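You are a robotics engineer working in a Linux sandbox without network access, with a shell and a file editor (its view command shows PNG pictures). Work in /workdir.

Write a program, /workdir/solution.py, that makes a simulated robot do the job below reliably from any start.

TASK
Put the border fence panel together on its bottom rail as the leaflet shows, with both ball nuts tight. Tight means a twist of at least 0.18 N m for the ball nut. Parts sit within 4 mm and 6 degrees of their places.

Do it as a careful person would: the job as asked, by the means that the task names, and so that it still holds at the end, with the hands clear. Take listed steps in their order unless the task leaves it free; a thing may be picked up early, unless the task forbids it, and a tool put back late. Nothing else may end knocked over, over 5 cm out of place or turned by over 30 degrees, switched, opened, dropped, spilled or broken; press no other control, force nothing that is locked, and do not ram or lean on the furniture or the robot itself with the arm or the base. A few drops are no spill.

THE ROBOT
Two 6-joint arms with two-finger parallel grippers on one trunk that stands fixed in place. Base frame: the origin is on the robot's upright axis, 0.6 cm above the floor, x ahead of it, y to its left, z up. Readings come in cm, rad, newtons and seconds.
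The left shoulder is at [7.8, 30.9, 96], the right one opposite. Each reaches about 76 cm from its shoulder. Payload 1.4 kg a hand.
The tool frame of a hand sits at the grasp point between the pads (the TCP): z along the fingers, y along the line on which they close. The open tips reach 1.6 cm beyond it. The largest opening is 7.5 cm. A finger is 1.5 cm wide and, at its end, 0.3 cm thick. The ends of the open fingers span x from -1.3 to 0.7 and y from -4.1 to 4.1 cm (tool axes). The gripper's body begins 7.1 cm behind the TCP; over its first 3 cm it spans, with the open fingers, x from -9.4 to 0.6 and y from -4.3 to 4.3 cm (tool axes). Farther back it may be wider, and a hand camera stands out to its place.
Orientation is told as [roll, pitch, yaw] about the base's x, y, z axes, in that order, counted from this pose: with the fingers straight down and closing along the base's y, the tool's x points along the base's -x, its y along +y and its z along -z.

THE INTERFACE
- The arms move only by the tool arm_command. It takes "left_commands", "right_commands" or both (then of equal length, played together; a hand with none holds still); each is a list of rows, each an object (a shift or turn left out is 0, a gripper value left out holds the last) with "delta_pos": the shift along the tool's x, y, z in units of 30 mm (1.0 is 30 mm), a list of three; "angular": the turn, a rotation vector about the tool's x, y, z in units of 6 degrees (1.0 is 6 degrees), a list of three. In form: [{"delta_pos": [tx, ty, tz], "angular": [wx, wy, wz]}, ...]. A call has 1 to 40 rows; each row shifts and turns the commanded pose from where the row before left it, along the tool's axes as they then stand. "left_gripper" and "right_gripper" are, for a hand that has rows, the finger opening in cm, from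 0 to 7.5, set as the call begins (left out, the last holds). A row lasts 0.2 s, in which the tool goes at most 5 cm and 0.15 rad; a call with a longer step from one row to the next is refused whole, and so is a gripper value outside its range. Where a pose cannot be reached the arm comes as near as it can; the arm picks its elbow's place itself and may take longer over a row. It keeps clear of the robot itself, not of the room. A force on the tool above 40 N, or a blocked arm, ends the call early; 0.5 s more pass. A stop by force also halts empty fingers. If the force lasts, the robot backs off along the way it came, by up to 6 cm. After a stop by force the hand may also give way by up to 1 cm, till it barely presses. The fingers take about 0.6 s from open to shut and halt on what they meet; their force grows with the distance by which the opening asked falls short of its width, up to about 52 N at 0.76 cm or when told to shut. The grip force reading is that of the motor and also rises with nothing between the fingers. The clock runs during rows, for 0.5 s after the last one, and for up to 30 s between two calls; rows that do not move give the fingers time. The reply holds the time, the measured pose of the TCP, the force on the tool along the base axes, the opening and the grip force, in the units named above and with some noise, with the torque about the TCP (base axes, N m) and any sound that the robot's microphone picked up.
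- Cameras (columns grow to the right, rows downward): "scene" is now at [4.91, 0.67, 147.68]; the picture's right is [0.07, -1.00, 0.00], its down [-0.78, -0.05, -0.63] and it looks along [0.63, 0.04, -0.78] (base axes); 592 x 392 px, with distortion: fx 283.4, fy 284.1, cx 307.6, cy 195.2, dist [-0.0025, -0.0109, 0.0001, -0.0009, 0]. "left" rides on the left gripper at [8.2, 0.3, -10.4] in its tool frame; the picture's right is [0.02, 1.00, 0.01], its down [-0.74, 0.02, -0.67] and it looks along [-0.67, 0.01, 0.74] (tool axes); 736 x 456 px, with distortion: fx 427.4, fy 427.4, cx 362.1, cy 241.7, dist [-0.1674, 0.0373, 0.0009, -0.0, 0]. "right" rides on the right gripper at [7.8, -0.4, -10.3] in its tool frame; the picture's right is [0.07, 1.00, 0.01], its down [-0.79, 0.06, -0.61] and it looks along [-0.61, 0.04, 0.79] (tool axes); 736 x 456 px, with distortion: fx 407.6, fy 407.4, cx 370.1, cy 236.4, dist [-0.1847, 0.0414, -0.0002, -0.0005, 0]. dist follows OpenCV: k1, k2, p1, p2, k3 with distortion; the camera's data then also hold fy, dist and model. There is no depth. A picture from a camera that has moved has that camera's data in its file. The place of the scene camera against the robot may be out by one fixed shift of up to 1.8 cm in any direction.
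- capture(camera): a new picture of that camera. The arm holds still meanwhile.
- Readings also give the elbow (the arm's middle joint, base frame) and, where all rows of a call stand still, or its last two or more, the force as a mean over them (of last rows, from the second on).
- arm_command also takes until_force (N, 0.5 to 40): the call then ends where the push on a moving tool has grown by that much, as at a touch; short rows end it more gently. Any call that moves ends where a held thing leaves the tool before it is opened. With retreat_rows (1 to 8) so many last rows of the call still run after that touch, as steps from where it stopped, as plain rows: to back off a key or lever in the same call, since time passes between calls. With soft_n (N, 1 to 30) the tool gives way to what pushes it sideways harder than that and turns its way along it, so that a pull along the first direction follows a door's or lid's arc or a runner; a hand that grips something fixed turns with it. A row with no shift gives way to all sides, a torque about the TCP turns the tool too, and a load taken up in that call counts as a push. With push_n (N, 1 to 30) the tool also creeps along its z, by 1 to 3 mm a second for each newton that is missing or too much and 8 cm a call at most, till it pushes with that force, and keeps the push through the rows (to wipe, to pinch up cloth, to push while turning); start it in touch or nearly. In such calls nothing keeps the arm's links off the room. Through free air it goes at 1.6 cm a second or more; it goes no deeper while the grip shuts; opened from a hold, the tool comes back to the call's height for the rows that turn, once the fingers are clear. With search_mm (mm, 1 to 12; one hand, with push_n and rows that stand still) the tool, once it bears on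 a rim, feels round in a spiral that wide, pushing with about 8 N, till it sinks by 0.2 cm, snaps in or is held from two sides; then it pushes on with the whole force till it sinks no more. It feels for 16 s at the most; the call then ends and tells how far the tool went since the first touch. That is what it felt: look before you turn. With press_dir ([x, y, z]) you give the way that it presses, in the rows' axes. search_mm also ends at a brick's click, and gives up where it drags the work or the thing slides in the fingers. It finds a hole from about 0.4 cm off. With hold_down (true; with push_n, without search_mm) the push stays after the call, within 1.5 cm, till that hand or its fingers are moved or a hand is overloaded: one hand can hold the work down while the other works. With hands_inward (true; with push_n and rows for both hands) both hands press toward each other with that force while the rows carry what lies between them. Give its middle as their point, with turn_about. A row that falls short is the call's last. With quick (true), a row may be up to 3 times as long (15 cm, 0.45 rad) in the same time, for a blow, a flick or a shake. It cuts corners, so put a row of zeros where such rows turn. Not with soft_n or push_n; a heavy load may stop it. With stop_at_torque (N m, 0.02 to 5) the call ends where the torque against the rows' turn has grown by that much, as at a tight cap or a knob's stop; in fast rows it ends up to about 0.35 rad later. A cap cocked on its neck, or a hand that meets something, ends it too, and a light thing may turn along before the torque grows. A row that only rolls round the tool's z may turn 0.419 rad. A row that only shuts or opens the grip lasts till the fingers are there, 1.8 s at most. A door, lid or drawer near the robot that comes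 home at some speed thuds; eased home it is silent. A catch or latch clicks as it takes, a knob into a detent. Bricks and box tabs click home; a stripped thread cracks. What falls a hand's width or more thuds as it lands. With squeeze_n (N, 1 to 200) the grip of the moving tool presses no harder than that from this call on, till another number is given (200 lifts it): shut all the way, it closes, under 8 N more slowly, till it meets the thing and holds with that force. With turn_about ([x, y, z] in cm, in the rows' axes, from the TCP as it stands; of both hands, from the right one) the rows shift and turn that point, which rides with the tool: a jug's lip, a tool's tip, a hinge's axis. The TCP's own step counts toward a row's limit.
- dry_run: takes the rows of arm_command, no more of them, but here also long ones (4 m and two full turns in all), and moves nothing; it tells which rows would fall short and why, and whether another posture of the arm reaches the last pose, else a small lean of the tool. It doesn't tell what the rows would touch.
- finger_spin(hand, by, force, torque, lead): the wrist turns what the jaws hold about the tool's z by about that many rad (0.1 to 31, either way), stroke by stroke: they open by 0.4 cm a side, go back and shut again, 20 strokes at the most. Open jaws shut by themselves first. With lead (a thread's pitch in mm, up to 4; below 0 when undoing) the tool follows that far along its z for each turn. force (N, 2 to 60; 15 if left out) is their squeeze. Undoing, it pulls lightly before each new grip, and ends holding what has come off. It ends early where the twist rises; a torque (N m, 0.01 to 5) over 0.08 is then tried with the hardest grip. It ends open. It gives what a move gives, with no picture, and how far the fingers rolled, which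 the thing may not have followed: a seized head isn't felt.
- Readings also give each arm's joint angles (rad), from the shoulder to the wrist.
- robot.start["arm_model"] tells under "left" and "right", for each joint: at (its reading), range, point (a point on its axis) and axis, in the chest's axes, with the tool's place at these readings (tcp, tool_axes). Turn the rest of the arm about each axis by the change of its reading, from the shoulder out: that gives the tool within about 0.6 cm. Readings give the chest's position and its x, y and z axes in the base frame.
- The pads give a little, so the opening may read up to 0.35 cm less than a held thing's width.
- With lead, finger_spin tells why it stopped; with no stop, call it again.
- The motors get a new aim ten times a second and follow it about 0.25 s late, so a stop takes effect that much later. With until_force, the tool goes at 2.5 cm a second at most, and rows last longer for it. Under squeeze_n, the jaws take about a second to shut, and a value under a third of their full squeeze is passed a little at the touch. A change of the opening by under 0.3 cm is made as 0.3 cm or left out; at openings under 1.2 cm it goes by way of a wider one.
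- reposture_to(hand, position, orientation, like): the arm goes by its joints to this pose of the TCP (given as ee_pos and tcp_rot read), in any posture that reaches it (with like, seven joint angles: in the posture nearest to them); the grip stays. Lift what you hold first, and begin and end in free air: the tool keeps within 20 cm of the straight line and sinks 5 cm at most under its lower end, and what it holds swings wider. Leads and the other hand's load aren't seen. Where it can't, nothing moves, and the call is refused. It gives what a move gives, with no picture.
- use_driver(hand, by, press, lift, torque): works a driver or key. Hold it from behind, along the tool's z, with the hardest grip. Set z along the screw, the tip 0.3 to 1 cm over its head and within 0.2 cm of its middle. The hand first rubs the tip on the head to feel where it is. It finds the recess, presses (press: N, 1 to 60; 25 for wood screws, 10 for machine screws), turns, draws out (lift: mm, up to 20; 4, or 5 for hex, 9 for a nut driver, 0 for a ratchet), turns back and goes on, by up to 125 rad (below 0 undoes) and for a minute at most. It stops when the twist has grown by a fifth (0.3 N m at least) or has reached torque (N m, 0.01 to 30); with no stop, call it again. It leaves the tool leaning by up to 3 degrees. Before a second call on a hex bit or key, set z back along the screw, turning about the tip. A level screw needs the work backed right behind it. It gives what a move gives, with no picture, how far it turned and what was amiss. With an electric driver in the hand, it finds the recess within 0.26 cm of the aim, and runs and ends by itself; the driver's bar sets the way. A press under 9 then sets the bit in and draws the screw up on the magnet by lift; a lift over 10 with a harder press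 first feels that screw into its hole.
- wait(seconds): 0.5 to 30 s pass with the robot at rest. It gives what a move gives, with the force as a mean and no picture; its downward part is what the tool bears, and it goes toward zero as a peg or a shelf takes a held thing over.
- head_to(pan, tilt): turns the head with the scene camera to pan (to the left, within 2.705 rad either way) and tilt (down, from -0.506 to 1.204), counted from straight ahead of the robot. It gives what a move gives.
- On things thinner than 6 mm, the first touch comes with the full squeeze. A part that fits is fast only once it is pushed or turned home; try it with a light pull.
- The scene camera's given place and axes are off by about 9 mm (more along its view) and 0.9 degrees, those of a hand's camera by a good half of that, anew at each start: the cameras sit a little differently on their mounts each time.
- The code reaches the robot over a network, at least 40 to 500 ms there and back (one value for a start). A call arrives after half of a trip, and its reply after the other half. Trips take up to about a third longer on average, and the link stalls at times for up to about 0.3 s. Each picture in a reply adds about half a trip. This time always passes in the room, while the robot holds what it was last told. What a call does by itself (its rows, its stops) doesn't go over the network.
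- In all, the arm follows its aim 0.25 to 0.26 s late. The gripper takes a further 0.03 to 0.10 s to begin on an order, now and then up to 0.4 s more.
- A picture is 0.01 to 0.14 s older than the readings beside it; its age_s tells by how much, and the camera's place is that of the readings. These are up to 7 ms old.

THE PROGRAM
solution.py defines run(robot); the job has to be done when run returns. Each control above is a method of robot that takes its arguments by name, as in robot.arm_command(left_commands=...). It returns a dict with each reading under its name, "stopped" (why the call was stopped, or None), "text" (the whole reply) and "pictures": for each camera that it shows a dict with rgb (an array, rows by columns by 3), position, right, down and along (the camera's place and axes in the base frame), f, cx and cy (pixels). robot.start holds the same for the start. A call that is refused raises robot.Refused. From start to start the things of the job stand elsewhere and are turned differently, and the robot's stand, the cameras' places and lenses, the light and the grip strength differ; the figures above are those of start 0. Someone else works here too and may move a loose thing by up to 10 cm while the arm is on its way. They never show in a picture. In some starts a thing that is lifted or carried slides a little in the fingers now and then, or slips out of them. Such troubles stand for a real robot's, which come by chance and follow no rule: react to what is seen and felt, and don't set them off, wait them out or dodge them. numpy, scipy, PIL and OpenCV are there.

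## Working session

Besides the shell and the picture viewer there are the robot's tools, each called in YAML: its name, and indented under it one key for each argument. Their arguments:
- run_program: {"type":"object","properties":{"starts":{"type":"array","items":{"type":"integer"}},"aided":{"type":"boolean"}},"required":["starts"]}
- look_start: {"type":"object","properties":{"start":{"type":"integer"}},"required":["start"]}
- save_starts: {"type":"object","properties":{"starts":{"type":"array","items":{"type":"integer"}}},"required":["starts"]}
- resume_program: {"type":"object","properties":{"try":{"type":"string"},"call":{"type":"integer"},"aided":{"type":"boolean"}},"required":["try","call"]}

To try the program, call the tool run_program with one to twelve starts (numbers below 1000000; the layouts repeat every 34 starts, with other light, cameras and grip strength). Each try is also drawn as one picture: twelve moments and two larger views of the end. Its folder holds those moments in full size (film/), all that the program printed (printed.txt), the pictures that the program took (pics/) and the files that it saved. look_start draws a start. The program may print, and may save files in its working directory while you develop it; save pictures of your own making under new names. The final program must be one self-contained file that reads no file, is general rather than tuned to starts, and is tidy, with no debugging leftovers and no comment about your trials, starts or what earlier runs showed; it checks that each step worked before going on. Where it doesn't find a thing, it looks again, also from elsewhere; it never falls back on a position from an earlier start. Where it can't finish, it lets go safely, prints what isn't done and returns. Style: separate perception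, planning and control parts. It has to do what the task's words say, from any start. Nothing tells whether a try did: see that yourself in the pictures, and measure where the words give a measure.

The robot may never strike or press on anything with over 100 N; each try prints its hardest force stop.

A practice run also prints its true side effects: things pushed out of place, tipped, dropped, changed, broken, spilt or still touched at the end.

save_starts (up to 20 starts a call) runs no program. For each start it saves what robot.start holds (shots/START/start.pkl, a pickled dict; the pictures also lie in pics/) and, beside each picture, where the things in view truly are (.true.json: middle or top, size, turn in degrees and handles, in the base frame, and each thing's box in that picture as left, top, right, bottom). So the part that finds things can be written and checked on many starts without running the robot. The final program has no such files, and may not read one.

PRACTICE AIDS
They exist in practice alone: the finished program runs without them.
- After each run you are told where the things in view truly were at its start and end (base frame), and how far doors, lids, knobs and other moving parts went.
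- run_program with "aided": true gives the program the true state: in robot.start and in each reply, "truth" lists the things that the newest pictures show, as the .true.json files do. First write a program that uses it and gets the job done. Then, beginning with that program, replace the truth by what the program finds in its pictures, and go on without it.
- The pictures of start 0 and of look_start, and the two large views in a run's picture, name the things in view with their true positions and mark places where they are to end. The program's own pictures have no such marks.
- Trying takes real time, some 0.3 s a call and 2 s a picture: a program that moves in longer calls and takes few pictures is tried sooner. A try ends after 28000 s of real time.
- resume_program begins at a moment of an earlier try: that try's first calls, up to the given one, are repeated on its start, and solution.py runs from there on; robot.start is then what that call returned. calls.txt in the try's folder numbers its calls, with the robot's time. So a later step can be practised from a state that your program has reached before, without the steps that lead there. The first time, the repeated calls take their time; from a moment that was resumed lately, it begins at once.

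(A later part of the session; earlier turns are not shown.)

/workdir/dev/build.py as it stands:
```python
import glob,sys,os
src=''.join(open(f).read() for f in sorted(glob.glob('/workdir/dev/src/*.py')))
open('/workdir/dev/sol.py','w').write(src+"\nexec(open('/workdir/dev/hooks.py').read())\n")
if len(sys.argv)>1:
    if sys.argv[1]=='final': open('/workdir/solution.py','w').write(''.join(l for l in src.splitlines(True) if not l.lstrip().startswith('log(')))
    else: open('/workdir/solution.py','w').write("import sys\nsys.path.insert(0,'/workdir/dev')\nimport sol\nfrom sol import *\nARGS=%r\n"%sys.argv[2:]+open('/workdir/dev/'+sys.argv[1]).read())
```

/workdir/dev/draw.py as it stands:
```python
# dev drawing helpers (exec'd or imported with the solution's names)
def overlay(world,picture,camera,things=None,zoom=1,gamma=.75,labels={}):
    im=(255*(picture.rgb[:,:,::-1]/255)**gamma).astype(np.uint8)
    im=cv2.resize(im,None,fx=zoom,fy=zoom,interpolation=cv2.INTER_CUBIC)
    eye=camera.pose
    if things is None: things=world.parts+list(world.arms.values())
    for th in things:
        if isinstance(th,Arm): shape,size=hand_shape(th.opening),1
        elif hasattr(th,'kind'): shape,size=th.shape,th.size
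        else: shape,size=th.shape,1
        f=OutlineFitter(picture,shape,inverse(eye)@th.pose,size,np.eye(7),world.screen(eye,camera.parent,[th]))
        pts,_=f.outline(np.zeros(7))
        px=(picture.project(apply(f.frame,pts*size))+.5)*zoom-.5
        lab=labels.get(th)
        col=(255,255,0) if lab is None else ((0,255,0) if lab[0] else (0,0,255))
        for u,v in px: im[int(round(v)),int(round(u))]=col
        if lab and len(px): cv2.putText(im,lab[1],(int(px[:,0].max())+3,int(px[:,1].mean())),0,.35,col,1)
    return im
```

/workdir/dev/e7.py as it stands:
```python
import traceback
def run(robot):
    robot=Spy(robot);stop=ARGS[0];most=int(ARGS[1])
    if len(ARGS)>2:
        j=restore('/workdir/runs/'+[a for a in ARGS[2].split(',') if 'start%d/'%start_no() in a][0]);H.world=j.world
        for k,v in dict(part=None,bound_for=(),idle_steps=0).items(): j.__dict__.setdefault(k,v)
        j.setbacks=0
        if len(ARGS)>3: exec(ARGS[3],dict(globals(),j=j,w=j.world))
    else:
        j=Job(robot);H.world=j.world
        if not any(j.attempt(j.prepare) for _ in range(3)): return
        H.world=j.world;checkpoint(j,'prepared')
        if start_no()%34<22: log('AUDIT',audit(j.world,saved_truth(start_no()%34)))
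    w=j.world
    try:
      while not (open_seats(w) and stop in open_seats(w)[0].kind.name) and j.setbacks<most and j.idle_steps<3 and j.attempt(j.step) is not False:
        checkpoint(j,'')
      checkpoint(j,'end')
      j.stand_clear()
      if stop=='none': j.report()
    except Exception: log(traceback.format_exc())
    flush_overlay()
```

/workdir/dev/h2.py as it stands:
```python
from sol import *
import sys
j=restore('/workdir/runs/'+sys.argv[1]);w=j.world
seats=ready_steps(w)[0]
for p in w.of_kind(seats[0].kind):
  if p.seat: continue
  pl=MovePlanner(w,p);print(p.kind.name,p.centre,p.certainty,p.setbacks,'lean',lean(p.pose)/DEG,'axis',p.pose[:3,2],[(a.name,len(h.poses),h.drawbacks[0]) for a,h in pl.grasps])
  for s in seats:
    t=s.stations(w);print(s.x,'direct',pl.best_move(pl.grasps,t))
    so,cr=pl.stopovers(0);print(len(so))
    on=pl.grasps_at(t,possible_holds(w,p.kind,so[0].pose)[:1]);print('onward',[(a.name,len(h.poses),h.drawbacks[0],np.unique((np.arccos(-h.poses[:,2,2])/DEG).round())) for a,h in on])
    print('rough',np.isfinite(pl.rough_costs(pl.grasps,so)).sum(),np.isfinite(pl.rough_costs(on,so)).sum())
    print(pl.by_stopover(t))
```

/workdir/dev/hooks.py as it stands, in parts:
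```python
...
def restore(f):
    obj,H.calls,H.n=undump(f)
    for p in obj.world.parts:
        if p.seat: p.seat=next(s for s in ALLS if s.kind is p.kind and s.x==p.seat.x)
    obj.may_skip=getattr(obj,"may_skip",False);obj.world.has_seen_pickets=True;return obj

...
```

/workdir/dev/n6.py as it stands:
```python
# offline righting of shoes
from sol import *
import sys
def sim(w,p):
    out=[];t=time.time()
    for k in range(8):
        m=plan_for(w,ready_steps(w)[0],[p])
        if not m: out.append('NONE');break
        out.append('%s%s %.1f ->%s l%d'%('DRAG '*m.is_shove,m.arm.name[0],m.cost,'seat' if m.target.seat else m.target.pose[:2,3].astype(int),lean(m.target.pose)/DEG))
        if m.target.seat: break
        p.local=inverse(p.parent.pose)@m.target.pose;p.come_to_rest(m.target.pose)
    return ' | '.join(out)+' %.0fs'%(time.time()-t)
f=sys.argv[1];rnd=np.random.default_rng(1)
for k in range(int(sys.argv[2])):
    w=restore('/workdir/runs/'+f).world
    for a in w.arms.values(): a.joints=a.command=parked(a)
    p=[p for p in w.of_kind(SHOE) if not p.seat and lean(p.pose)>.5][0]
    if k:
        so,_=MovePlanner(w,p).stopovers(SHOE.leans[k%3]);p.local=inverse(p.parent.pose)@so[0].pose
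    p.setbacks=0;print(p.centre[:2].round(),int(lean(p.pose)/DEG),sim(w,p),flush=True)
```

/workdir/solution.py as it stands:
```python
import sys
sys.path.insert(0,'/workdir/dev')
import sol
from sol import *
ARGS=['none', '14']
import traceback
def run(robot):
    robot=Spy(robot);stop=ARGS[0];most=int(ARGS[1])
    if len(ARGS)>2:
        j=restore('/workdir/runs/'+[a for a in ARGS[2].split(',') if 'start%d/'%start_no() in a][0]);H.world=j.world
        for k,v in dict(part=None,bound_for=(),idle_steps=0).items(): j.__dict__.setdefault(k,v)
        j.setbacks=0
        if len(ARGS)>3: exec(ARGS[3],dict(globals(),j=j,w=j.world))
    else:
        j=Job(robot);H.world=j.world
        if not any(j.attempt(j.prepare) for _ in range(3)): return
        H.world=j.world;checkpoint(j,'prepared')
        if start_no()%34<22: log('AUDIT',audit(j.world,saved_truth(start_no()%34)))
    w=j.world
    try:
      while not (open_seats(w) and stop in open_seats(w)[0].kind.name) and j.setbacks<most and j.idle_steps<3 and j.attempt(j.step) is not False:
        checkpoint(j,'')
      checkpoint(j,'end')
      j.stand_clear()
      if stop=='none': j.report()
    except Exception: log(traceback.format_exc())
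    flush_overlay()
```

```bash
cd /workdir/dev && export OMP_NUM_THREADS=1; python3 - <<'E'
from sol import *
j=restore('/workdir/runs/048_start28/ck_181.pkl');print(hasattr(j.world,'cloth'), [a for a in vars(j.world)])
E
grep -n "cloth" hooks.py n6.py h2.py| head; grep -n "cloth" src/*.py | cut -c1-200
```

```text
True ['covariance', 'members', 'parts', 'hunches', 'arms', 'head', 'rail', 'front', 'clue', 'kit', 'table', 'has_seen_pickets', 'cloth']
hooks.py:25:    if hasattr(w,'clutter'): w.cloth=np.array([(lo[0]+1.2,y,w.bench) for lo,hi in w.clutter for y in np.arange(lo[1]+.5,hi[1],2.5)]).reshape(-1,3);del w.clutter
src/30_belief.py:293:        self.members, self.parts, self.hunches, self.cloth = [], [], [], np.zeros((0, 3))
src/30_belief.py:357:    def cloth_boxes(self, spared=()):
src/30_belief.py:358:        """Boxes, in the table's axes, that cover the cloths except round these parts."""
src/30_belief.py:359:        spots = self.cloth
src/40_finder.py:54:    def uncovered(self, boards=False, cloths=True):
src/40_finder.py:60:                   for low, high in world.cloth_boxes() if cloths] + ROBOT_BODY.solids[:1]
src/40_finder.py:144:        mask *= self.uncovered(boards=kind is BOARD, cloths=kind.material != "iron")
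src/40_finder.py:337:            self.find_cloths()
src/40_finder.py:363:    def find_cloths(self):
src/40_finder.py:364:        """Notes the cloths, which are all that is large, warm in colour and not a board."""
src/40_finder.py:365:        cloth = (self.masks["wood"] & self.uncovered(boards=True)).astype(np.uint8)
src/40_finder.py:366:        cloth = cv2.morphologyEx(cv2.morphologyEx(cloth, cv2.MORPH_CLOSE, self.window(1.5)), cv2.MORPH_OPEN, self.window(5))
src/40_finder.py:368:        self.world.cloth = spots[(cloth[self.cells(spots + 2 * UP)] > 0) & (np.abs(spots[:, 1]) > 15)]
src/40_finder.py:383:        unexplained = self.uncovered() | (self.uncovered(cloths=False) & self.masks["iron"])
src/50_plan.py:32:        boxes += [(world.table.pose, *box, 0.5) for box in world.cloth_boxes(small_parts)]
```

```bash
cd /workdir/dev && python3 build.py e7.py plain 6 048_start28/ck_181.pkl,048_start29/ck_213.pkl
```

```text
(no output)
```

resume_program:
  try: "048_start28"
  call: 181
  aided: true

```text
start 28: the program ran to its end; ended at 614 s after 43 calls; force stops 0; side effects: none; picture: runs/050_start28/film.png
truly, at the start (base frame, cm): bottom rail middle [51.7, 1.0, 75.4], turned -63.0 degrees; picket shoe middle [36.8, 23.5, 75.4], turned 106.0 degrees; plain picket middle [47.1, 43.6, 84.5], turned 110.0 degrees; bud finial middle [66.7, -44.7, 77.5], turned 64.0 degrees; picket shoe middle [36.3, 40.5, 75.4], turned 77.0 degrees; twisted picket middle [49.1, 38.0, 85.5], turned -166.0 degrees; bud finial middle [46.2, -43.1, 77.5], turned -132.0 degrees; picket shoe middle [59.7, 18.6, 74.5], turned 2.0 degrees; twisted picket middle [51.1, 32.4, 85.5], turned -157.0 degrees; bud finial middle [57.5, -30.7, 77.5], turned 49.0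 degrees; picket shoe middle [40.6, 55.3, 74.5], turned -135.0 degrees; plain picket middle [53.1, 26.8, 84.5], turned 113.0 degrees; bud finial middle [44.2, -38.5, 77.5], turned -98.0 degrees; end post middle [39.6, 35.7, 83.7], turned -159.0 degrees; end post middle [42.3, 28.0, 83.7], turned -163.0 degrees; punched top rail middle [54.4, -25.3, 76.0], turned 1.0 degrees
truly, at the end (base frame, cm): bottom rail middle [51.7, 1.0, 75.4], turned -63.0 degrees; picket shoe middle [55.8, -6.6, 78.1], turned 27.0 degrees; plain picket middle [47.1, 43.6, 84.5], turned 110.0 degrees; bud finial middle [66.7, -44.7, 77.5], turned 64.0 degrees; picket shoe middle [53.1, -1.5, 78.1], turned -153.0 degrees; twisted picket middle [49.1, 38.0, 85.5], turned -166.0 degrees; bud finial middle [46.2, -43.1, 77.5], turned -132.0 degrees; picket shoe middle [47.8, 8.7, 78.1], turned -62.0 degrees; twisted picket middle [51.1, 32.4, 85.5], turned -157.0 degrees; bud finial middle [57.5, -30.7, 77.5], turned 49.0 degrees; picket shoe middle [50.4, 3.4, 78.1], turned 117.0 degrees; plain picket middle [53.1, 26.8, 84.5], turned 113.0 degrees; bud finial middle [44.2, -38.5, 77.5], turned -98.0 degrees; end post middle [39.6, 35.7, 83.7], turned -159.0 degrees; end post middle [42.3, 28.0, 83.7], turned -163.0 degrees; punched top rail middle [54.4, -25.3, 76.0], turned 1.0 degrees
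```

resume_program:
  try: "048_start29"
  call: 213
  aided: true

```text
start 29: the program ran to its end; ended at 676 s after 87 calls; force stops 0; side effects: none; picture: runs/051_start29/film.png
truly, at the start (base frame, cm): bottom rail middle [45.5, -9.8, 76.2], turned -91.0 degrees; picket shoe middle [35.2, 20.5, 76.1], turned 2.0 degrees; plain picket middle [53.7, 33.5, 85.2], turned -88.0 degrees; bud finial middle [34.2, -14.3, 77.4], turned 43.0 degrees; picket shoe middle [66.3, 23.8, 75.2], turned -144.0 degrees; twisted picket middle [53.2, 27.6, 86.3], turned 86.0 degrees; bud finial middle [31.4, -23.4, 77.4], turned 77.0 degrees; picket shoe middle [29.8, 30.0, 76.1], turned -25.0 degrees; twisted picket middle [52.8, 21.7, 86.3], turned 80.0 degrees; bud finial middle [42.2, -44.1, 78.3], turned 142.0 degrees; picket shoe middle [42.0, 44.1, 75.2], turned -69.0 degrees; plain picket middle [52.3, 15.7, 85.2], turned -8.0 degrees; bud finial middle [49.6, -58.4, 78.3], turned 56.0 degrees; end post middle [43.6, 29.4, 84.5], turned 86.0 degrees; end post middle [43.0, 21.3, 84.5], turned -6.0 degrees; punched top rail middle [43.1, -35.3, 76.9], turned -8.0 degrees
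truly, at the end (base frame, cm): bottom rail middle [45.5, -9.8, 76.2], turned -91.0 degrees; picket shoe middle [45.5, -6.9, 78.9], turned 0.0 degrees; plain picket middle [53.7, 33.5, 85.2], turned -91.0 degrees; bud finial middle [34.2, -14.3, 77.4], turned 43.0 degrees; picket shoe middle [45.3, -18.4, 78.9], turned 89.0 degrees; twisted picket middle [53.2, 27.6, 86.3], turned 86.0 degrees; bud finial middle [31.4, -23.4, 77.4], turned 77.0 degrees; picket shoe middle [45.4, -12.7, 78.9], turned -90.0 degrees; twisted picket middle [52.5, 22.1, 86.3], turned 86.0 degrees; bud finial middle [42.2, -44.1, 78.3], turned 142.0 degrees; picket shoe middle [45.7, -1.2, 78.9], turned -90.0 degrees; plain picket middle [52.3, 15.7, 85.2], turned -8.0 degrees; bud finial middle [49.6, -58.4, 78.3], turned 56.0 degrees; end post middle [43.6, 29.4, 84.5], turned 86.0 degrees; end post middle [43.0, 21.3, 84.5], turned -6.0 degrees; punched top rail middle [43.1, -35.3, 76.9], turned -8.0 degrees
```

```bash
cd /workdir/dev && for r in 050_start28 051_start29; do grep -E "MOVE|SETBACK|PUT|PANEL|!!" ../runs/$r/log.txt | cut -c1-190; echo; done; ls ../runs | tail -4; python3 build.py e7.py none 14
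```

```text
[182 0] MOVE picket shoe left [35.19 13.12 75.12] cost 1.8 hold [-0.41 -0.    0.77] tilt 68 open 4.5 [33.38 11.47 74.66]
[192 548] MOVE picket shoe left [35.18 13.23 78.59] cost 1.8 hold [-0.25 -0.    0.74] tilt 68 open 4.0 [35.47  0.38 74.67]
[201 564] PUT picket shoe None true [ -6.31 -14.53   0.88] yaw 12 tilt 0 | believed [ -6.44 -14.47   0.92] yaw 11.2 lean 0.1
[202 564] MOVE picket shoe right [35.45  0.34 74.64] cost 0.2 hold [ 0.59 -0.    1.84] tilt 28 open 4.5 8.4
[214 592] MOVE picket shoe right [35.36  0.38 77.73] cost 0.0 hold [0.55 0.01 1.8 ] tilt 27 open 4.0 8.4
[223 607] PUT picket shoe (8.4, np.float64(0.19)) true [8.42 0.2  4.39] yaw 0 tilt 0 | believed [8.39 0.05 4.5 ] yaw -0.8 lean 0.4

[222 526] MOVE picket shoe left [63.84 22.28 75.25] cost 12.7 hold [-0.19 -0.06 -0.25] tilt 146 open 4.7 [32.   55.   76.13]
[238 557] MOVE picket shoe left [64.01 21.91 79.46] cost 3.9 hold [ 0.06 -0.02 -0.45] tilt 146 open 4.0 [32.36 -2.36 76.09]
[247 578] PUT picket shoe None true [ -6.31 -12.89   1.27] yaw -29 tilt 122 | believed [ -6.36 -12.85   1.29] yaw -28.8 lean 122.2
[248 578] MOVE picket shoe right [32.25 -3.07 75.72] cost 2.3 hold [-0.39  0.    0.71] tilt 76 open 4.5 [ 25.48 -61.31  75.38]
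[266 611] MOVE picket shoe right [31.98 -3.05 79.41] cost 1.8 hold [-0.35 -0.    0.45] tilt 75 open 4.0 [ 25.58 -65.82  75.37]
[275 629] PUT picket shoe None true [ 55.06 -18.55   0.88] yaw 18 tilt 0 | believed [ 55.02 -18.56   0.95] yaw 18.2 lean 0.1
[276 629] MOVE picket shoe right [ 25.21 -65.95  75.36] cost 0.0 hold [ 0.05 -0.    1.87] tilt 2 open 4.5 8.4
[288 649] MOVE picket shoe right [ 25.33 -66.07  78.89] cost 0.0 hold [ 0.12 -0.01  2.04] tilt 2 open 4.0 8.4
[299 670] PUT picket shoe (8.4, np.float64(0.33)) true [ 8.39 -0.05  4.49] yaw 0 tilt 0 | believed [ 8.31 -0.05  4.53] yaw -0.0 lean 0.4

048_start32
048_start33
050_start28
051_start29
```

run_program:
  starts: [56,57,58,59,60,61,62,63,64,65,66,67]
  aided: true

```text
start 56: the program ran to its end; ended at 2287 s after 1142 calls; force stops 0; side effects: none; picture: runs/052_start56/film.png
truly, at the start (base frame, cm): bottom rail middle [39.2, 13.5, 75.4], turned -64.0 degrees; picket shoe middle [32.7, 49.8, 75.3], turned 69.0 degrees; plain picket middle [25.6, 54.8, 84.7], turned -154.0 degrees; bud finial middle [46.7, -3.7, 76.5], turned -161.0 degrees; picket shoe middle [24.2, 20.7, 74.4], turned 125.0 degrees; twisted picket middle [28.3, 49.3, 85.8], turned -159.0 degrees; bud finial middle [63.9, -3.9, 77.6], turned -156.0 degrees; picket shoe middle [45.4, 24.6, 74.4], turned -27.0 degrees; twisted picket middle [31.1, 43.9, 85.8], turned -58.0 degrees; bud finial middle [57.9, -16.1, 77.6], turned -178.0 degrees; picket shoe middle [30.8, -0.3, 74.4], turned 174.0 degrees; plain picket middle [33.9, 38.4, 84.7], turned 23.0 degrees; bud finial middle [36.2, -12.9, 74.6], turned 5.0 degrees; end post middle [18.9, 45.8, 83.9], turned 117.0 degrees; end post middle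 [22.7, 38.3, 83.9], turned 118.0 degrees; punched top rail middle [53.4, -6.3, 76.1], turned 36.0 degrees
truly, at the end (base frame, cm): bottom rail middle [39.2, 13.5, 75.4], turned -64.0 degrees; picket shoe middle [43.1, 5.6, 78.2], turned -64.0 degrees; plain picket middle [43.1, 5.6, 85.0], turned -154.0 degrees; bud finial middle [46.7, -3.8, 76.5], turned -163.0 degrees; picket shoe middle [40.4, 10.8, 78.2], turned -154.0 degrees; twisted picket middle [40.5, 10.9, 86.1], turned 116.0 degrees; bud finial middle [43.1, 5.6, 96.8], turned -153.0 degrees; picket shoe middle [35.2, 21.5, 78.2], turned 27.0 degrees; twisted picket middle [37.8, 16.1, 86.1], turned -154.0 degrees; bud finial middle [35.2, 21.5, 96.8], turned -152.0 degrees; picket shoe middle [37.8, 16.1, 78.2], turned -154.0 degrees; plain picket middle [35.2, 21.5, 85.0], turned 27.0 degrees; bud finial middle [37.9, 16.1, 98.9], turned -153.0 degrees; end post middle [32.6, 26.8, 84.2], turned 25.0 degrees; end post middle [45.7, 0.3, 84.2], turned 25.0 degrees; punched top rail middle [39.2, 13.5, 92.0], turned 116.0 degrees
Setback: the bottom rail is not to be seen where it was.
Not done: the bud finial at +3 cm is not in place.

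start 57: the program ran to its end; ended at 1644 s after 765 calls; force stops 0; side effects: none; picture: runs/052_start57/film.png
truly, at the start (base frame, cm): bottom rail middle [38.3, -12.3, 75.8], turned -106.0 degrees; picket shoe middle [59.9, 31.1, 75.4], turned -155.0 degrees; plain picket middle [54.2, 26.6, 85.1], turned 82.0 degrees; bud finial middle [27.1, -39.4, 77.9], turned -147.0 degrees; picket shoe middle [28.0, 2.9, 74.8], turned 97.0 degrees; twisted picket middle [52.9, 20.7, 86.1], turned 77.0 degrees; bud finial middle [37.8, -56.5, 77.9], turned -99.0 degrees; picket shoe middle [44.0, 33.4, 75.7], turned 58.0 degrees; twisted picket middle [51.5, 14.8, 86.1], turned 167.0 degrees; bud finial middle [31.1, -42.2, 77.9], turned 153.0 degrees; picket shoe middle [40.5, 50.8, 74.8], turned 149.0 degrees; plain picket middle [47.9, 10.8, 85.1], turned 139.0 degrees; bud finial middle [23.4, -60.1, 77.0], turned -177.0 degrees; end post middle [43.4, 24.1, 84.3], turned 77.0 degrees; end post middle [41.5, 15.9, 84.3], turned -106.0 degrees; punched top rail middle [33.1, -35.6, 76.3], turned -7.0 degrees
truly, at the end (base frame, cm): bottom rail middle [38.3, -12.3, 75.8], turned -106.0 degrees; picket shoe middle [36.0, -20.8, 78.5], turned 164.0 degrees; plain picket middle [40.7, -3.8, 85.4], turned 74.0 degrees; bud finial middle [27.1, -39.4, 77.9], turned -147.0 degrees; picket shoe middle [39.1, -9.5, 78.5], turned 165.0 degrees; twisted picket middle [39.1, -9.5, 86.4], turned 74.0 degrees; bud finial middle [37.8, -56.5, 77.9], turned -99.0 degrees; picket shoe middle [37.5, -15.2, 78.5], turned 74.0 degrees; twisted picket middle [37.5, -15.1, 86.4], turned 164.0 degrees; bud finial middle [31.1, -42.2, 77.9], turned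 153.0 degrees; picket shoe middle [40.7, -3.9, 78.5], turned 74.0 degrees; plain picket middle [36.0, -20.8, 85.4], turned 74.0 degrees; bud finial middle [23.4, -60.1, 77.0], turned -177.0 degrees; end post middle [34.4, -26.5, 84.6], turned 75.0 degrees; end post middle [42.3, 1.8, 84.6], turned -107.0 degrees; punched top rail middle [38.3, -12.2, 92.3], turned 74.0 degrees
Setback: the picket shoe is not to be seen where it was.
Setback: the ball nut does not come up.
Setback: the ball nut points another way.
Setback: the fingers do not get round the ball nut.
Setback: the fingers do not get round the ball nut.
Setback: the fingers do not get round the ball nut.
Setback: the right arm was stopped on its way.
Not done: the ball nut at +14 cm is not in place; the bud finial at -8 cm is not in place; the bud finial at +8 cm is not in place; the bud finial at -3 cm is not in place; the bud finial at +3 cm is not in place.

start 58: the program ran to its end; ended at 1570 s after 883 calls; force stops 0; side effects: none; picture: runs/052_start58/film.png
truly, at the start (base frame, cm): bottom rail middle [50.1, -3.5, 76.6], turned -96.0 degrees; picket shoe middle [39.9, 18.2, 76.6], turned 111.0 degrees; plain picket middle [53.6, 35.6, 85.3], turned -95.0 degrees; bud finial middle [31.7, -39.7, 78.7], turned 23.0 degrees; picket shoe middle [56.6, 26.8, 76.6], turned 118.0 degrees; twisted picket middle [53.1, 29.9, 86.3], turned 86.0 degrees; bud finial middle [44.0, -48.4, 78.7], turned -53.0 degrees; picket shoe middle [32.2, 2.1, 75.7], turned 60.0 degrees; twisted picket middle [52.7, 24.2, 86.3], turned 92.0 degrees; bud finial middle [39.4, -37.0, 78.7], turned 125.0 degrees; picket shoe middle [35.1, -10.9, 75.7], turned -148.0 degrees; plain picket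 middle [52.3, 18.5, 85.3], turned 88.0 degrees; bud finial middle [66.8, -39.2, 77.8], turned 123.0 degrees; end post middle [43.9, 31.7, 84.6], turned 86.0 degrees; end post middle [43.3, 23.8, 84.6], turned 86.0 degrees; punched top rail middle [40.6, -30.8, 77.1], turned 173.0 degrees
truly, at the end (base frame, cm): bottom rail middle [50.1, -3.5, 76.6], turned -96.0 degrees; picket shoe middle [49.8, -6.2, 79.2], turned 84.0 degrees; plain picket middle [49.3, -11.7, 85.6], turned -96.0 degrees; bud finial middle [49.3, -11.7, 96.6], turned -5.0 degrees; picket shoe middle [49.3, -11.7, 79.2], turned -6.0 degrees; twisted picket middle [49.9, -6.2, 86.6], turned 84.0 degrees; bud finial middle [50.4, -0.7, 98.6], turned -6.0 degrees; picket shoe middle [50.4, -0.7, 79.2], turned -6.0 degrees; twisted picket middle [50.4, -0.7, 86.6], turned 84.0 degrees; bud finial middle [51.0, 4.7, 96.6], turned 174.0 degrees; picket shoe middle [51.0, 4.7, 79.2], turned -96.0 degrees; plain picket middle [51.0, 4.7, 85.6], turned 84.0 degrees; bud finial middle [49.9, -6.2, 98.6], turned 174.0 degrees; end post middle [48.7, -17.2, 84.9], turned 82.0 degrees; end post middle [51.5, 10.2, 84.9], turned 83.0 degrees; punched top rail middle [50.1, -3.4, 92.2], turned -96.0 degrees
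The panel is together and both ball nuts are tight.

start 59: the program ran to its end; ended at 1765 s after 903 calls; force stops 0; side effects: none; picture: runs/052_start59/film.png
truly, at the start (base frame, cm): bottom rail middle [46.8, 0.1, 76.7], turned -83.0 degrees; picket shoe middle [54.7, 49.3, 75.8], turned -90.0 degrees; plain picket middle [41.4, 46.0, 84.9], turned 18.0 degrees; bud finial middle [56.8, -35.6, 78.7], turned -55.0 degrees; picket shoe middle [29.5, 7.7, 75.8], turned 78.0 degrees; twisted picket middle [40.5, 40.0, 85.8], turned 172.0 degrees; bud finial middle [74.7, -26.6, 77.8], turned -35.0 degrees; picket shoe middle [33.3, 25.1, 76.6], turned 0.0 degrees; twisted picket middle [43.9, 35.5, 85.8], turned 99.0 degrees; bud finial middle [49.6, -28.1, 78.7], turned 9.0 degrees; picket shoe middle [27.9, 17.8, 75.8], turned 139.0 degrees; plain picket middle [45.2, 30.2, 84.9], turned 107.0 degrees; bud finial middle [41.2, -27.3, 78.7], turned 2.0 degrees; end post middle [33.8, 39.7, 84.2], turned 11.0 degrees; end post middle [35.6, 32.4, 84.2], turned 11.0 degrees; punched top rail middle [48.1, -21.3, 77.6], turned -175.0 degrees
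truly, at the end (base frame, cm): bottom rail middle [46.8, 0.1, 76.7], turned -83.0 degrees; picket shoe middle [45.8, 7.9, 79.1], turned -82.0 degrees; plain picket middle [47.8, -7.6, 85.2], turned 7.0 degrees; bud finial middle [46.5, 2.7, 97.4], turned -83.0 degrees; picket shoe middle [46.5, 2.7, 79.1], turned 7.0 degrees; twisted picket middle [47.1, -2.4, 86.1], turned -173.0 degrees; bud finial middle [47.1, -2.4, 97.4], turned 10.0 degrees; picket shoe middle [47.1, -2.5, 79.1], turned -83.0 degrees; twisted picket middle [46.5, 2.7, 86.1], turned 97.0 degrees; bud finial middle [47.7, -7.6, 95.5], turned 7.0 degrees; picket shoe middle [47.7, -7.7, 79.1], turned 97.0 degrees; plain picket middle [45.8, 7.9, 85.2], turned -173.0 degrees; bud finial middle [45.8, 7.9, 95.5], turned 7.0 degrees; end post middle [45.2, 13.1, 84.5], turned -83.0 degrees; end post middle [48.4, -12.8, 84.5], turned -85.0 degrees; punched top rail middle [46.7, 0.2, 91.4], turned -83.0 degrees
Setback: the plain picket does not go in.
The panel is together and both ball nuts are tight.

start 60: the program ran to its end; ended at 1730 s after 838 calls; force stops 1, the hardest at 40 N; side effects: none; picture: runs/052_start60/film.png
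truly, at the start (base frame, cm): bottom rail middle [41.5, -13.3, 75.4], turned -94.0 degrees; picket shoe middle [33.2, 31.5, 75.3], turned -136.0 degrees; plain picket middle [52.3, 26.8, 84.4], turned 82.0 degrees; bud finial middle [45.4, -51.2, 77.5], turned 34.0 degrees; picket shoe middle [37.3, 29.4, 75.3], turned 49.0 degrees; twisted picket middle [51.5, 20.9, 85.4], turned 82.0 degrees; bud finial middle [24.0, -44.5, 77.5], turned -18.0 degrees; picket shoe middle [28.5, 12.8, 75.3], turned -114.0 degrees; twisted picket middle [50.7, 15.1, 85.4], turned 178.0 degrees; bud finial middle [34.9, -44.7, 77.5], turned -33.0 degrees; picket shoe middle [28.4, -2.6, 74.4], turned 122.0 degrees; plain picket middle [49.9, 9.3, 84.4], turned 169.0 degrees; bud finial middle [28.1, -42.9, 77.5], turned -78.0 degrees; end post middle [42.1, 23.4, 83.6], turned -4.0 degrees; end post middle [41.0, 15.3, 83.6], turned 82.0 degrees; punched top rail middle [35.2, -37.9, 76.1], turned -8.0 degrees
truly, at the end (base frame, cm): bottom rail middle [41.5, -13.3, 75.4], turned -94.0 degrees; picket shoe middle [40.9, -21.8, 78.1], turned 176.0 degrees; plain picket middle [42.1, -4.8, 84.7], turned 86.0 degrees; bud finial middle [40.9, -21.8, 96.0], turned 86.0 degrees; picket shoe middle [41.6, -10.5, 78.1], turned 86.0 degrees; twisted picket middle [41.6, -10.5, 85.7], turned -4.0 degrees; bud finial middle [41.3, -16.2, 98.0], turned 86.0 degrees; picket shoe middle [41.2, -16.1, 78.1], turned 176.0 degrees; twisted picket middle [41.3, -16.1, 85.7], turned 86.0 degrees; bud finial middle [42.1, -4.9, 96.0], turned -4.0 degrees; picket shoe middle [42.0, -4.8, 78.1], turned 176.0 degrees; plain picket middle [40.8, -21.8, 84.7], turned 86.0 degrees; bud finial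 middle [41.6, -10.4, 98.0], turned 176.0 degrees; end post middle [42.4, 0.9, 83.9], turned -6.0 degrees; end post middle [40.5, -27.5, 83.9], turned -6.0 degrees; punched top rail middle [41.4, -13.3, 91.4], turned 86.0 degrees
Setback: the picket shoe is not to be seen where it was.
The panel is together and both ball nuts are tight.

start 61: the program ran to its end; ended at 1713 s after 875 calls; force stops 0; side effects: none; picture: runs/052_start61/film.png
truly, at the start (base frame, cm): bottom rail middle [48.4, -8.4, 74.8], turned -115.0 degrees; picket shoe middle [69.8, 32.8, 73.9], turned 175.0 degrees; plain picket middle [60.5, 28.7, 83.3], turned -104.0 degrees; bud finial middle [31.8, -41.5, 76.9], turned 130.0 degrees; picket shoe middle [35.7, 1.3, 73.9], turned -13.0 degrees; twisted picket middle [59.3, 23.3, 84.2], turned 161.0 degrees; bud finial middle [26.5, -36.1, 76.9], turned 170.0 degrees; picket shoe middle [42.2, 12.2, 74.7], turned 54.0 degrees; twisted picket middle [55.3, 16.7, 84.2], turned -100.0 degrees; bud finial middle [36.0, -36.8, 76.9], turned -48.0 degrees; picket shoe middle [43.6, 41.2, 73.9], turned 51.0 degrees; plain picket middle [56.8, 12.4, 83.3], turned -13.0 degrees; bud finial middle [70.8, -41.5, 75.9], turned 18.0 degrees; end post middle [50.6, 26.3, 82.6], turned -102.0 degrees; end post middle [48.9, 18.9, 82.6], turned 80.0 degrees; punched top rail middle [41.0, -32.1, 75.3], turned 164.0 degrees
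truly, at the end (base frame, cm): bottom rail middle [48.4, -8.4, 74.8], turned -115.0 degrees; picket shoe middle [44.9, -15.7, 77.3], turned 155.0 degrees; plain picket middle [51.8, -1.1, 83.6], turned -115.0 degrees; bud finial middle [51.9, -1.1, 94.2], turned -115.0 degrees; picket shoe middle [49.5, -6.0, 77.3], turned -25.0 degrees; twisted picket middle [49.5, -6.0, 84.5], turned 155.0 degrees; bud finial middle [49.6, -6.0, 96.2], turned -25.0 degrees; picket shoe middle [51.8, -1.1, 77.3], turned 65.0 degrees; twisted picket middle [47.2, -10.8, 84.5], turned -115.0 degrees; bud finial middle [45.0, -15.6, 94.2], turned -25.0 degrees; picket shoe middle [47.2, -10.8, 77.3], turned -25.0 degrees; plain picket middle [44.9, -15.7, 83.6], turned -25.0 degrees; bud finial middle [47.2, -10.8, 96.2], turned -26.0 degrees; end post middle [54.1, 3.7, 82.8], turned -117.0 degrees; end post middle [42.6, -20.5, 82.8], turned 63.0 degrees; punched top rail middle [48.4, -8.3, 89.9], turned -115.0 degrees
The panel is together and both ball nuts are tight.

start 62: the program ran to its end; ended at 2343 s after 1267 calls; force stops 0; side effects: none; picture: runs/052_start62/film.png
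truly, at the start (base frame, cm): bottom rail middle [51.7, 1.0, 75.4], turned -63.0 degrees; picket shoe middle [36.8, 23.5, 75.4], turned 106.0 degrees; plain picket middle [47.1, 43.6, 84.5], turned 110.0 degrees; bud finial middle [66.7, -44.7, 77.5], turned 64.0 degrees; picket shoe middle [36.3, 40.5, 75.4], turned 77.0 degrees; twisted picket middle [49.1, 38.0, 85.5], turned -166.0 degrees; bud finial middle [46.2, -43.1, 77.5], turned -132.0 degrees; picket shoe middle [59.7, 18.6, 74.5], turned 2.0 degrees; twisted picket middle [51.1, 32.4, 85.5], turned -157.0 degrees; picket shoe middle [40.6, 55.3, 74.5], turned -135.0 degrees; plain picket middle [53.1, 26.8, 84.5], turned 113.0 degrees; bud finial middle [44.2, -38.5, 77.5], turned -98.0 degrees; end post middle [39.6, 35.7, 83.7], turned -159.0 degrees; end post middle [42.3, 28.0, 83.7], turned -163.0 degrees; punched top rail middle [54.4, -25.3, 76.0], turned 1.0 degrees; ball nut middle [68.8, -4.3, 75.1], turned -126.0 degrees
truly, at the end (base frame, cm): bottom rail middle [51.7, 1.0, 75.4], turned -63.0 degrees; picket shoe middle [53.0, -1.5, 78.1], turned 27.0 degrees; plain picket middle [47.8, 8.7, 84.8], turned 27.0 degrees; bud finial middle [47.8, 8.6, 96.2], turned 116.0 degrees; picket shoe middle [55.7, -6.6, 78.1], turned 117.0 degrees; twisted picket middle [50.4, 3.6, 85.8], turned 117.0 degrees; bud finial middle [50.5, 3.5, 98.3], turned -63.0 degrees; picket shoe middle [50.4, 3.6, 78.1], turned -63.0 degrees; twisted picket middle [53.1, -1.5, 85.8], turned 117.0 degrees; bud finial middle [53.1, -1.6, 98.3], turned 117.0 degrees; picket shoe middle [47.7, 8.7, 78.1], turned 117.0 degrees; plain picket middle [55.7, -6.6, 84.8], turned 27.0 degrees; bud finial middle [55.7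, -6.6, 96.2], turned -63.0 degrees; end post middle [58.3, -11.6, 84.0], turned 117.0 degrees; end post middle [45.1, 13.8, 84.0], turned 116.0 degrees; punched top rail middle [51.8, 1.1, 91.6], turned 118.0 degrees
Setback: the bottom rail is not to be seen where it was.
Setback: the plain picket is not in the fingers.
Setback: the ball nut points another way.
Setback: the ball nut points another way.
Setback: the ball nut is not in the fingers.
Setback: the ball nut points another way.
Setback: the ball nut points another way.
Setback: the ball nut points another way.
Setback: the ball nut points another way.
Setback: the ball nut points another way.
The panel is together and both ball nuts are tight.

start 63: the program ran to its end; ended at 1854 s after 1030 calls; force stops 0; side effects: none; picture: runs/052_start63/film.png
truly, at the start (base frame, cm): bottom rail middle [45.5, -9.8, 76.2], turned -91.0 degrees; picket shoe middle [35.2, 20.5, 76.1], turned 2.0 degrees; plain picket middle [53.7, 33.5, 85.2], turned -88.0 degrees; bud finial middle [34.2, -14.3, 77.4], turned 43.0 degrees; picket shoe middle [66.3, 23.8, 75.2], turned -144.0 degrees; twisted picket middle [53.2, 27.6, 86.3], turned 86.0 degrees; bud finial middle [31.4, -23.4, 77.4], turned 77.0 degrees; picket shoe middle [29.8, 30.0, 76.1], turned -25.0 degrees; twisted picket middle [52.8, 21.7, 86.3], turned 80.0 degrees; bud finial middle [42.2, -44.1, 78.3], turned 142.0 degrees; picket shoe middle [42.0, 44.1, 75.2], turned -69.0 degrees; plain picket middle [52.3, 15.7, 85.2], turned -8.0 degrees; bud finial middle [49.6, -58.4, 78.3], turned 56.0 degrees; end post middle [43.6, 29.4, 84.5], turned 86.0 degrees; end post middle [43.0, 21.3, 84.5], turned -6.0 degrees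; punched top rail middle [43.1, -35.3, 76.9], turned -8.0 degrees
truly, at the end (base frame, cm): bottom rail middle [45.5, -9.8, 76.2], turned -91.0 degrees; picket shoe middle [45.5, -7.0, 78.9], turned -1.0 degrees; plain picket middle [45.6, -1.2, 85.6], turned -91.0 degrees; bud finial middle [45.4, -18.4, 97.0], turned -1.0 degrees; picket shoe middle [45.3, -18.4, 78.9], turned 179.0 degrees; twisted picket middle [45.4, -12.7, 86.6], turned 89.0 degrees; bud finial middle [45.4, -12.7, 99.0], turned -1.0 degrees; picket shoe middle [45.4, -12.7, 78.9], turned 180.0 degrees; twisted picket middle [45.5, -6.9, 86.6], turned 89.0 degrees; bud finial middle [45.5, -7.0, 99.0], turned 179.0 degrees; picket shoe middle [45.6, -1.2, 78.9], turned -91.0 degrees; plain picket middle [45.4, -18.4, 85.6], turned -91.0 degrees; bud finial middle [45.6, -1.2, 97.0], turned 89.0 degrees; end post middle [45.6, 4.5, 84.8], turned 88.0 degrees; end post middle [45.3, -24.1, 84.8], turned -92.0 degrees; punched top rail middle [45.5, -9.8, 92.4], turned 89.0 degrees
Setback: the picket shoe is not to be seen where it was.
Setback: the end post is not in the fingers.
Setback: the ball nut points another way.
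Setback: the ball nut points another way.
Setback: the ball nut is not in the fingers.
Setback: the ball nut is not in the fingers.
The panel is together and both ball nuts are tight.

start 64: the program ran to its end; ended at 1656 s after 957 calls; force stops 0; side effects: none; picture: runs/052_start64/film.png
truly, at the start (base frame, cm): bottom rail middle [49.7, 3.0, 76.5], turned -80.0 degrees; picket shoe middle [36.5, 12.1, 75.6], turned 136.0 degrees; plain picket middle [46.7, 45.9, 85.2], turned 11.0 degrees; bud finial middle [48.0, -34.3, 78.6], turned 68.0 degrees; picket shoe middle [49.7, 48.4, 76.4], turned -10.0 degrees; twisted picket middle [48.3, 40.4, 86.2], turned -73.0 degrees; bud finial middle [39.9, -24.4, 78.6], turned 142.0 degrees; picket shoe middle [22.2, 31.4, 75.6], turned -80.0 degrees; twisted picket middle [49.9, 35.0, 86.2], turned 106.0 degrees; bud finial middle [55.0, -25.8, 78.6], turned -53.0 degrees; picket shoe middle [52.6, 41.2, 76.4], turned -4.0 degrees; plain picket middle [51.4, 29.5, 85.2], turned 106.0 degrees; bud finial middle [58.8, -36.2, 78.6], turned 81.0 degrees; end post middle [39.0, 38.9, 84.5], turned 13.0 degrees; end post middle [41.2, 31.4, 84.5], turned -73.0 degrees; punched top rail middle [52.9, -18.9, 77.2], turned -174.0 degrees
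truly, at the end (base frame, cm): bottom rail middle [49.7, 3.0, 76.5], turned -80.0 degrees; picket shoe middle [48.2, 11.1, 79.1], turned -169.0 degrees; plain picket middle [48.2, 11.1, 85.5], turned 11.0 degrees; bud finial middle [51.2, -5.2, 96.4], turned 100.0 degrees; picket shoe middle [50.1, 0.2, 79.1], turned -170.0 degrees; twisted picket middle [49.2, 5.7, 86.5], turned -80.0 degrees; bud finial middle [48.1, 11.1, 96.4], turned -169.0 degrees; picket shoe middle [49.2, 5.7, 79.1], turned -169.0 degrees; twisted picket middle [50.2, 0.3, 86.5], turned 100.0 degrees; bud finial middle [50.2, 0.2, 98.4], turned -80.0 degrees; picket shoe middle [51.2, -5.2, 79.1], turned -80.0 degrees; plain picket middle [51.2, -5.2, 85.5], turned 100.0 degrees; bud finial middle [49.2, 5.6, 98.4], turned 100.0 degrees; end post middle [47.2, 16.5, 84.8], turned -81.0 degrees; end post middle [52.1, -10.5, 84.8], turned -81.0 degrees; punched top rail middle [49.8, 2.9, 92.0], turned 100.0 degrees
The panel is together and both ball nuts are tight.

start 65: the program ran to its end; ended at 1748 s after 982 calls; force stops 0; side effects: none; picture: runs/052_start65/film.png
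truly, at the start (base frame, cm): bottom rail middle [47.6, 9.3, 75.7], turned -88.0 degrees; picket shoe middle [24.9, 58.8, 74.8], turned 115.0 degrees; plain picket middle [46.9, 54.2, 85.0], turned 12.0 degrees; bud finial middle [67.8, -30.5, 78.0], turned 88.0 degrees; picket shoe middle [40.3, 52.3, 75.7], turned -48.0 degrees; twisted picket middle [48.8, 48.4, 86.1], turned -71.0 degrees; bud finial middle [65.6, -26.6, 78.0], turned 97.0 degrees; picket shoe middle [50.9, 54.3, 75.7], turned 131.0 degrees; twisted picket middle [50.6, 42.6, 86.1], turned -167.0 degrees; bud finial middle [54.8, -23.6, 78.0], turned 71.0 degrees; picket shoe middle [37.7, -3.1, 74.8], turned 79.0 degrees; plain picket middle [49.9, 37.1, 85.0], turned -167.0 degrees; bud finial middle [49.9, -39.2, 78.0], turned 49.0 degrees; end post middle [38.9, 46.5, 84.2], turned -74.0 degrees; end post middle [41.5, 38.5, 84.2], turned 108.0 degrees; punched top rail middle [53.2, -14.4, 76.5], turned 23.0 degrees
truly, at the end (base frame, cm): bottom rail middle [47.6, 9.3, 75.7], turned -88.0 degrees; picket shoe middle [47.4, 18.1, 78.5], turned 93.0 degrees; plain picket middle [47.4, 18.1, 85.3], turned 2.0 degrees; bud finial middle [47.4, 18.0, 97.0], turned 91.0 degrees; picket shoe middle [47.7, 6.4, 78.5], turned -88.0 degrees; twisted picket middle [47.5, 12.2, 86.4], turned -88.0 degrees; bud finial middle [47.7, 6.4, 99.1], turned 94.0 degrees; picket shoe middle [47.9, 0.5, 78.5], turned -178.0 degrees; twisted picket middle [47.7, 6.4, 86.4], turned -178.0 degrees; bud finial middle [47.9, 0.5, 97.0], turned 92.0 degrees; picket shoe middle [47.5, 12.2, 78.5], turned 92.0 degrees; plain picket middle [47.9, 0.5, 85.3], turned -178.0 degrees; bud finial middle [47.6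, 12.3, 99.1], turned 91.0 degrees; end post middle [48.1, -5.3, 84.5], turned -89.0 degrees; end post middle [47.2, 23.9, 84.5], turned 90.0 degrees; punched top rail middle [47.6, 9.3, 92.3], turned 92.0 degrees
Setback: the left arm cannot reach that far.
The panel is together and both ball nuts are tight.

start 66: the program ran to its end; ended at 1782 s after 950 calls; force stops 0; side effects: none; picture: runs/052_start66/film.png
truly, at the start (base frame, cm): bottom rail middle [46.7, -13.6, 76.4], turned -103.0 degrees; picket shoe middle [42.6, 33.3, 76.3], turned 12.0 degrees; plain picket middle [55.4, 30.0, 85.7], turned 78.0 degrees; bud finial middle [28.3, -22.9, 77.7], turned -14.0 degrees; picket shoe middle [31.2, 26.3, 75.9], turned -85.0 degrees; twisted picket middle [57.4, 23.6, 86.8], turned -92.0 degrees; bud finial middle [39.5, -60.5, 77.7], turned 21.0 degrees; picket shoe middle [34.3, -17.4, 75.4], turned 35.0 degrees; twisted picket middle [56.6, 17.5, 86.8], turned -2.0 degrees; bud finial middle [39.0, -41.2, 78.5], turned -80.0 degrees; picket shoe middle [35.9, -4.8, 75.4], turned 101.0 degrees; plain picket middle [53.3, 12.1, 85.7], turned -87.0 degrees; bud finial middle [34.5, -60.8, 77.7], turned 127.0 degrees; end post middle [47.6, 26.0, 84.9], turned 83.0 degrees; end post middle [46.5, 17.6, 84.9], turned -9.0 degrees; punched top rail middle [38.0, -35.8, 76.9], turned 177.0 degrees
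truly, at the end (base frame, cm): bottom rail middle [46.7, -13.6, 76.4], turned -103.0 degrees; picket shoe middle [46.1, -16.5, 79.2], turned -13.0 degrees; plain picket middle [48.7, -5.0, 86.1], turned 77.0 degrees; bud finial middle [46.1, -16.4, 99.9], turned -103.0 degrees; picket shoe middle [44.8, -22.3, 79.2], turned 78.0 degrees; twisted picket middle [46.1, -16.5, 87.1], turned -103.0 degrees; bud finial middle [44.8, -22.3, 97.8], turned -13.0 degrees; picket shoe middle [48.7, -5.0, 79.2], turned 77.0 degrees; twisted picket middle [47.4, -10.7, 87.1], turned -12.0 degrees; bud finial middle [48.7, -4.9, 97.8], turned -103.0 degrees; picket shoe middle [47.4, -10.8, 79.2], turned 77.0 degrees; plain picket middle [44.8, -22.3, 86.1], turned -103.0 degrees; bud finial middle [47.4, -10.7, 99.9], turned 168.0 degrees; end post middle [50.0, 0.8, 85.3], turned 76.0 degrees; end post middle [43.5, -28.0, 85.3], turned -104.0 degrees; punched top rail middle [46.8, -13.6, 93.1], turned -103.0 degrees
Setback: the picket shoe is not to be seen where it was.
Setback: the fingers do not get round the ball nut.
Setback: the fingers do not get round the ball nut.
The panel is together and both ball nuts are tight.

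start 67: the program ran to its end; ended at 1514 s after 830 calls; force stops 0; side effects: none; picture: runs/052_start67/film.png
truly, at the start (base frame, cm): bottom rail middle [45.0, -0.9, 75.4], turned -89.0 degrees; picket shoe middle [33.4, 37.1, 75.4], turned -99.0 degrees; plain picket middle [46.2, 40.1, 84.1], turned -171.0 degrees; bud finial middle [29.6, -8.1, 76.6], turned -60.0 degrees; picket shoe middle [29.5, 1.9, 74.5], turned -25.0 degrees; twisted picket middle [46.8, 34.5, 85.0], turned 0.0 degrees; picket shoe middle [38.1, 41.3, 75.4], turned -162.0 degrees; twisted picket middle [47.4, 28.9, 85.0], turned 101.0 degrees; bud finial middle [41.2, -33.5, 77.4], turned -156.0 degrees; picket shoe middle [22.0, 27.1, 74.5], turned -127.0 degrees; plain picket middle [48.0, 23.3, 84.1], turned 96.0 degrees; bud finial middle [42.3, -43.2, 77.4], turned 79.0 degrees; end post middle [37.4, 34.6, 83.3], turned 6.0 degrees; end post middle [38.3, 26.8, 83.3], turned 98.0 degrees; punched top rail middle [43.6, -22.9, 76.0], turned 2.0 degrees; ball nut middle [53.1, -51.8, 75.1], turned 128.0 degrees
truly, at the end (base frame, cm): bottom rail middle [45.0, -0.9, 75.4], turned -89.0 degrees; picket shoe middle [45.0, -3.6, 78.0], turned -90.0 degrees; plain picket middle [45.1, -9.1, 84.4], turned -179.0 degrees; bud finial middle [44.9, 7.3, 95.2], turned 1.0 degrees; picket shoe middle [44.9, 7.3, 78.0], turned 1.0 degrees; twisted picket middle [45.0, 1.8, 85.3], turned 1.0 degrees; bud finial middle [45.0, -3.6, 97.2], turned -88.0 degrees; picket shoe middle [45.0, 1.9, 78.0], turned -89.0 degrees; twisted picket middle [45.0, -3.6, 85.3], turned 91.0 degrees; bud finial middle [45.0, 1.9, 97.2], turned -179.0 degrees; picket shoe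 middle [45.1, -9.1, 78.0], turned -89.0 degrees; plain picket middle [44.9, 7.3, 84.4], turned 91.0 degrees; bud finial middle [45.1, -9.0, 95.2], turned 91.0 degrees; end post middle [44.9, 12.8, 83.6], turned -1.0 degrees; end post middle [45.1, -14.5, 83.6], turned 89.0 degrees; punched top rail middle [45.1, -1.0, 90.8], turned 91.0 degrees
The panel is together and both ball nuts are tight.
```

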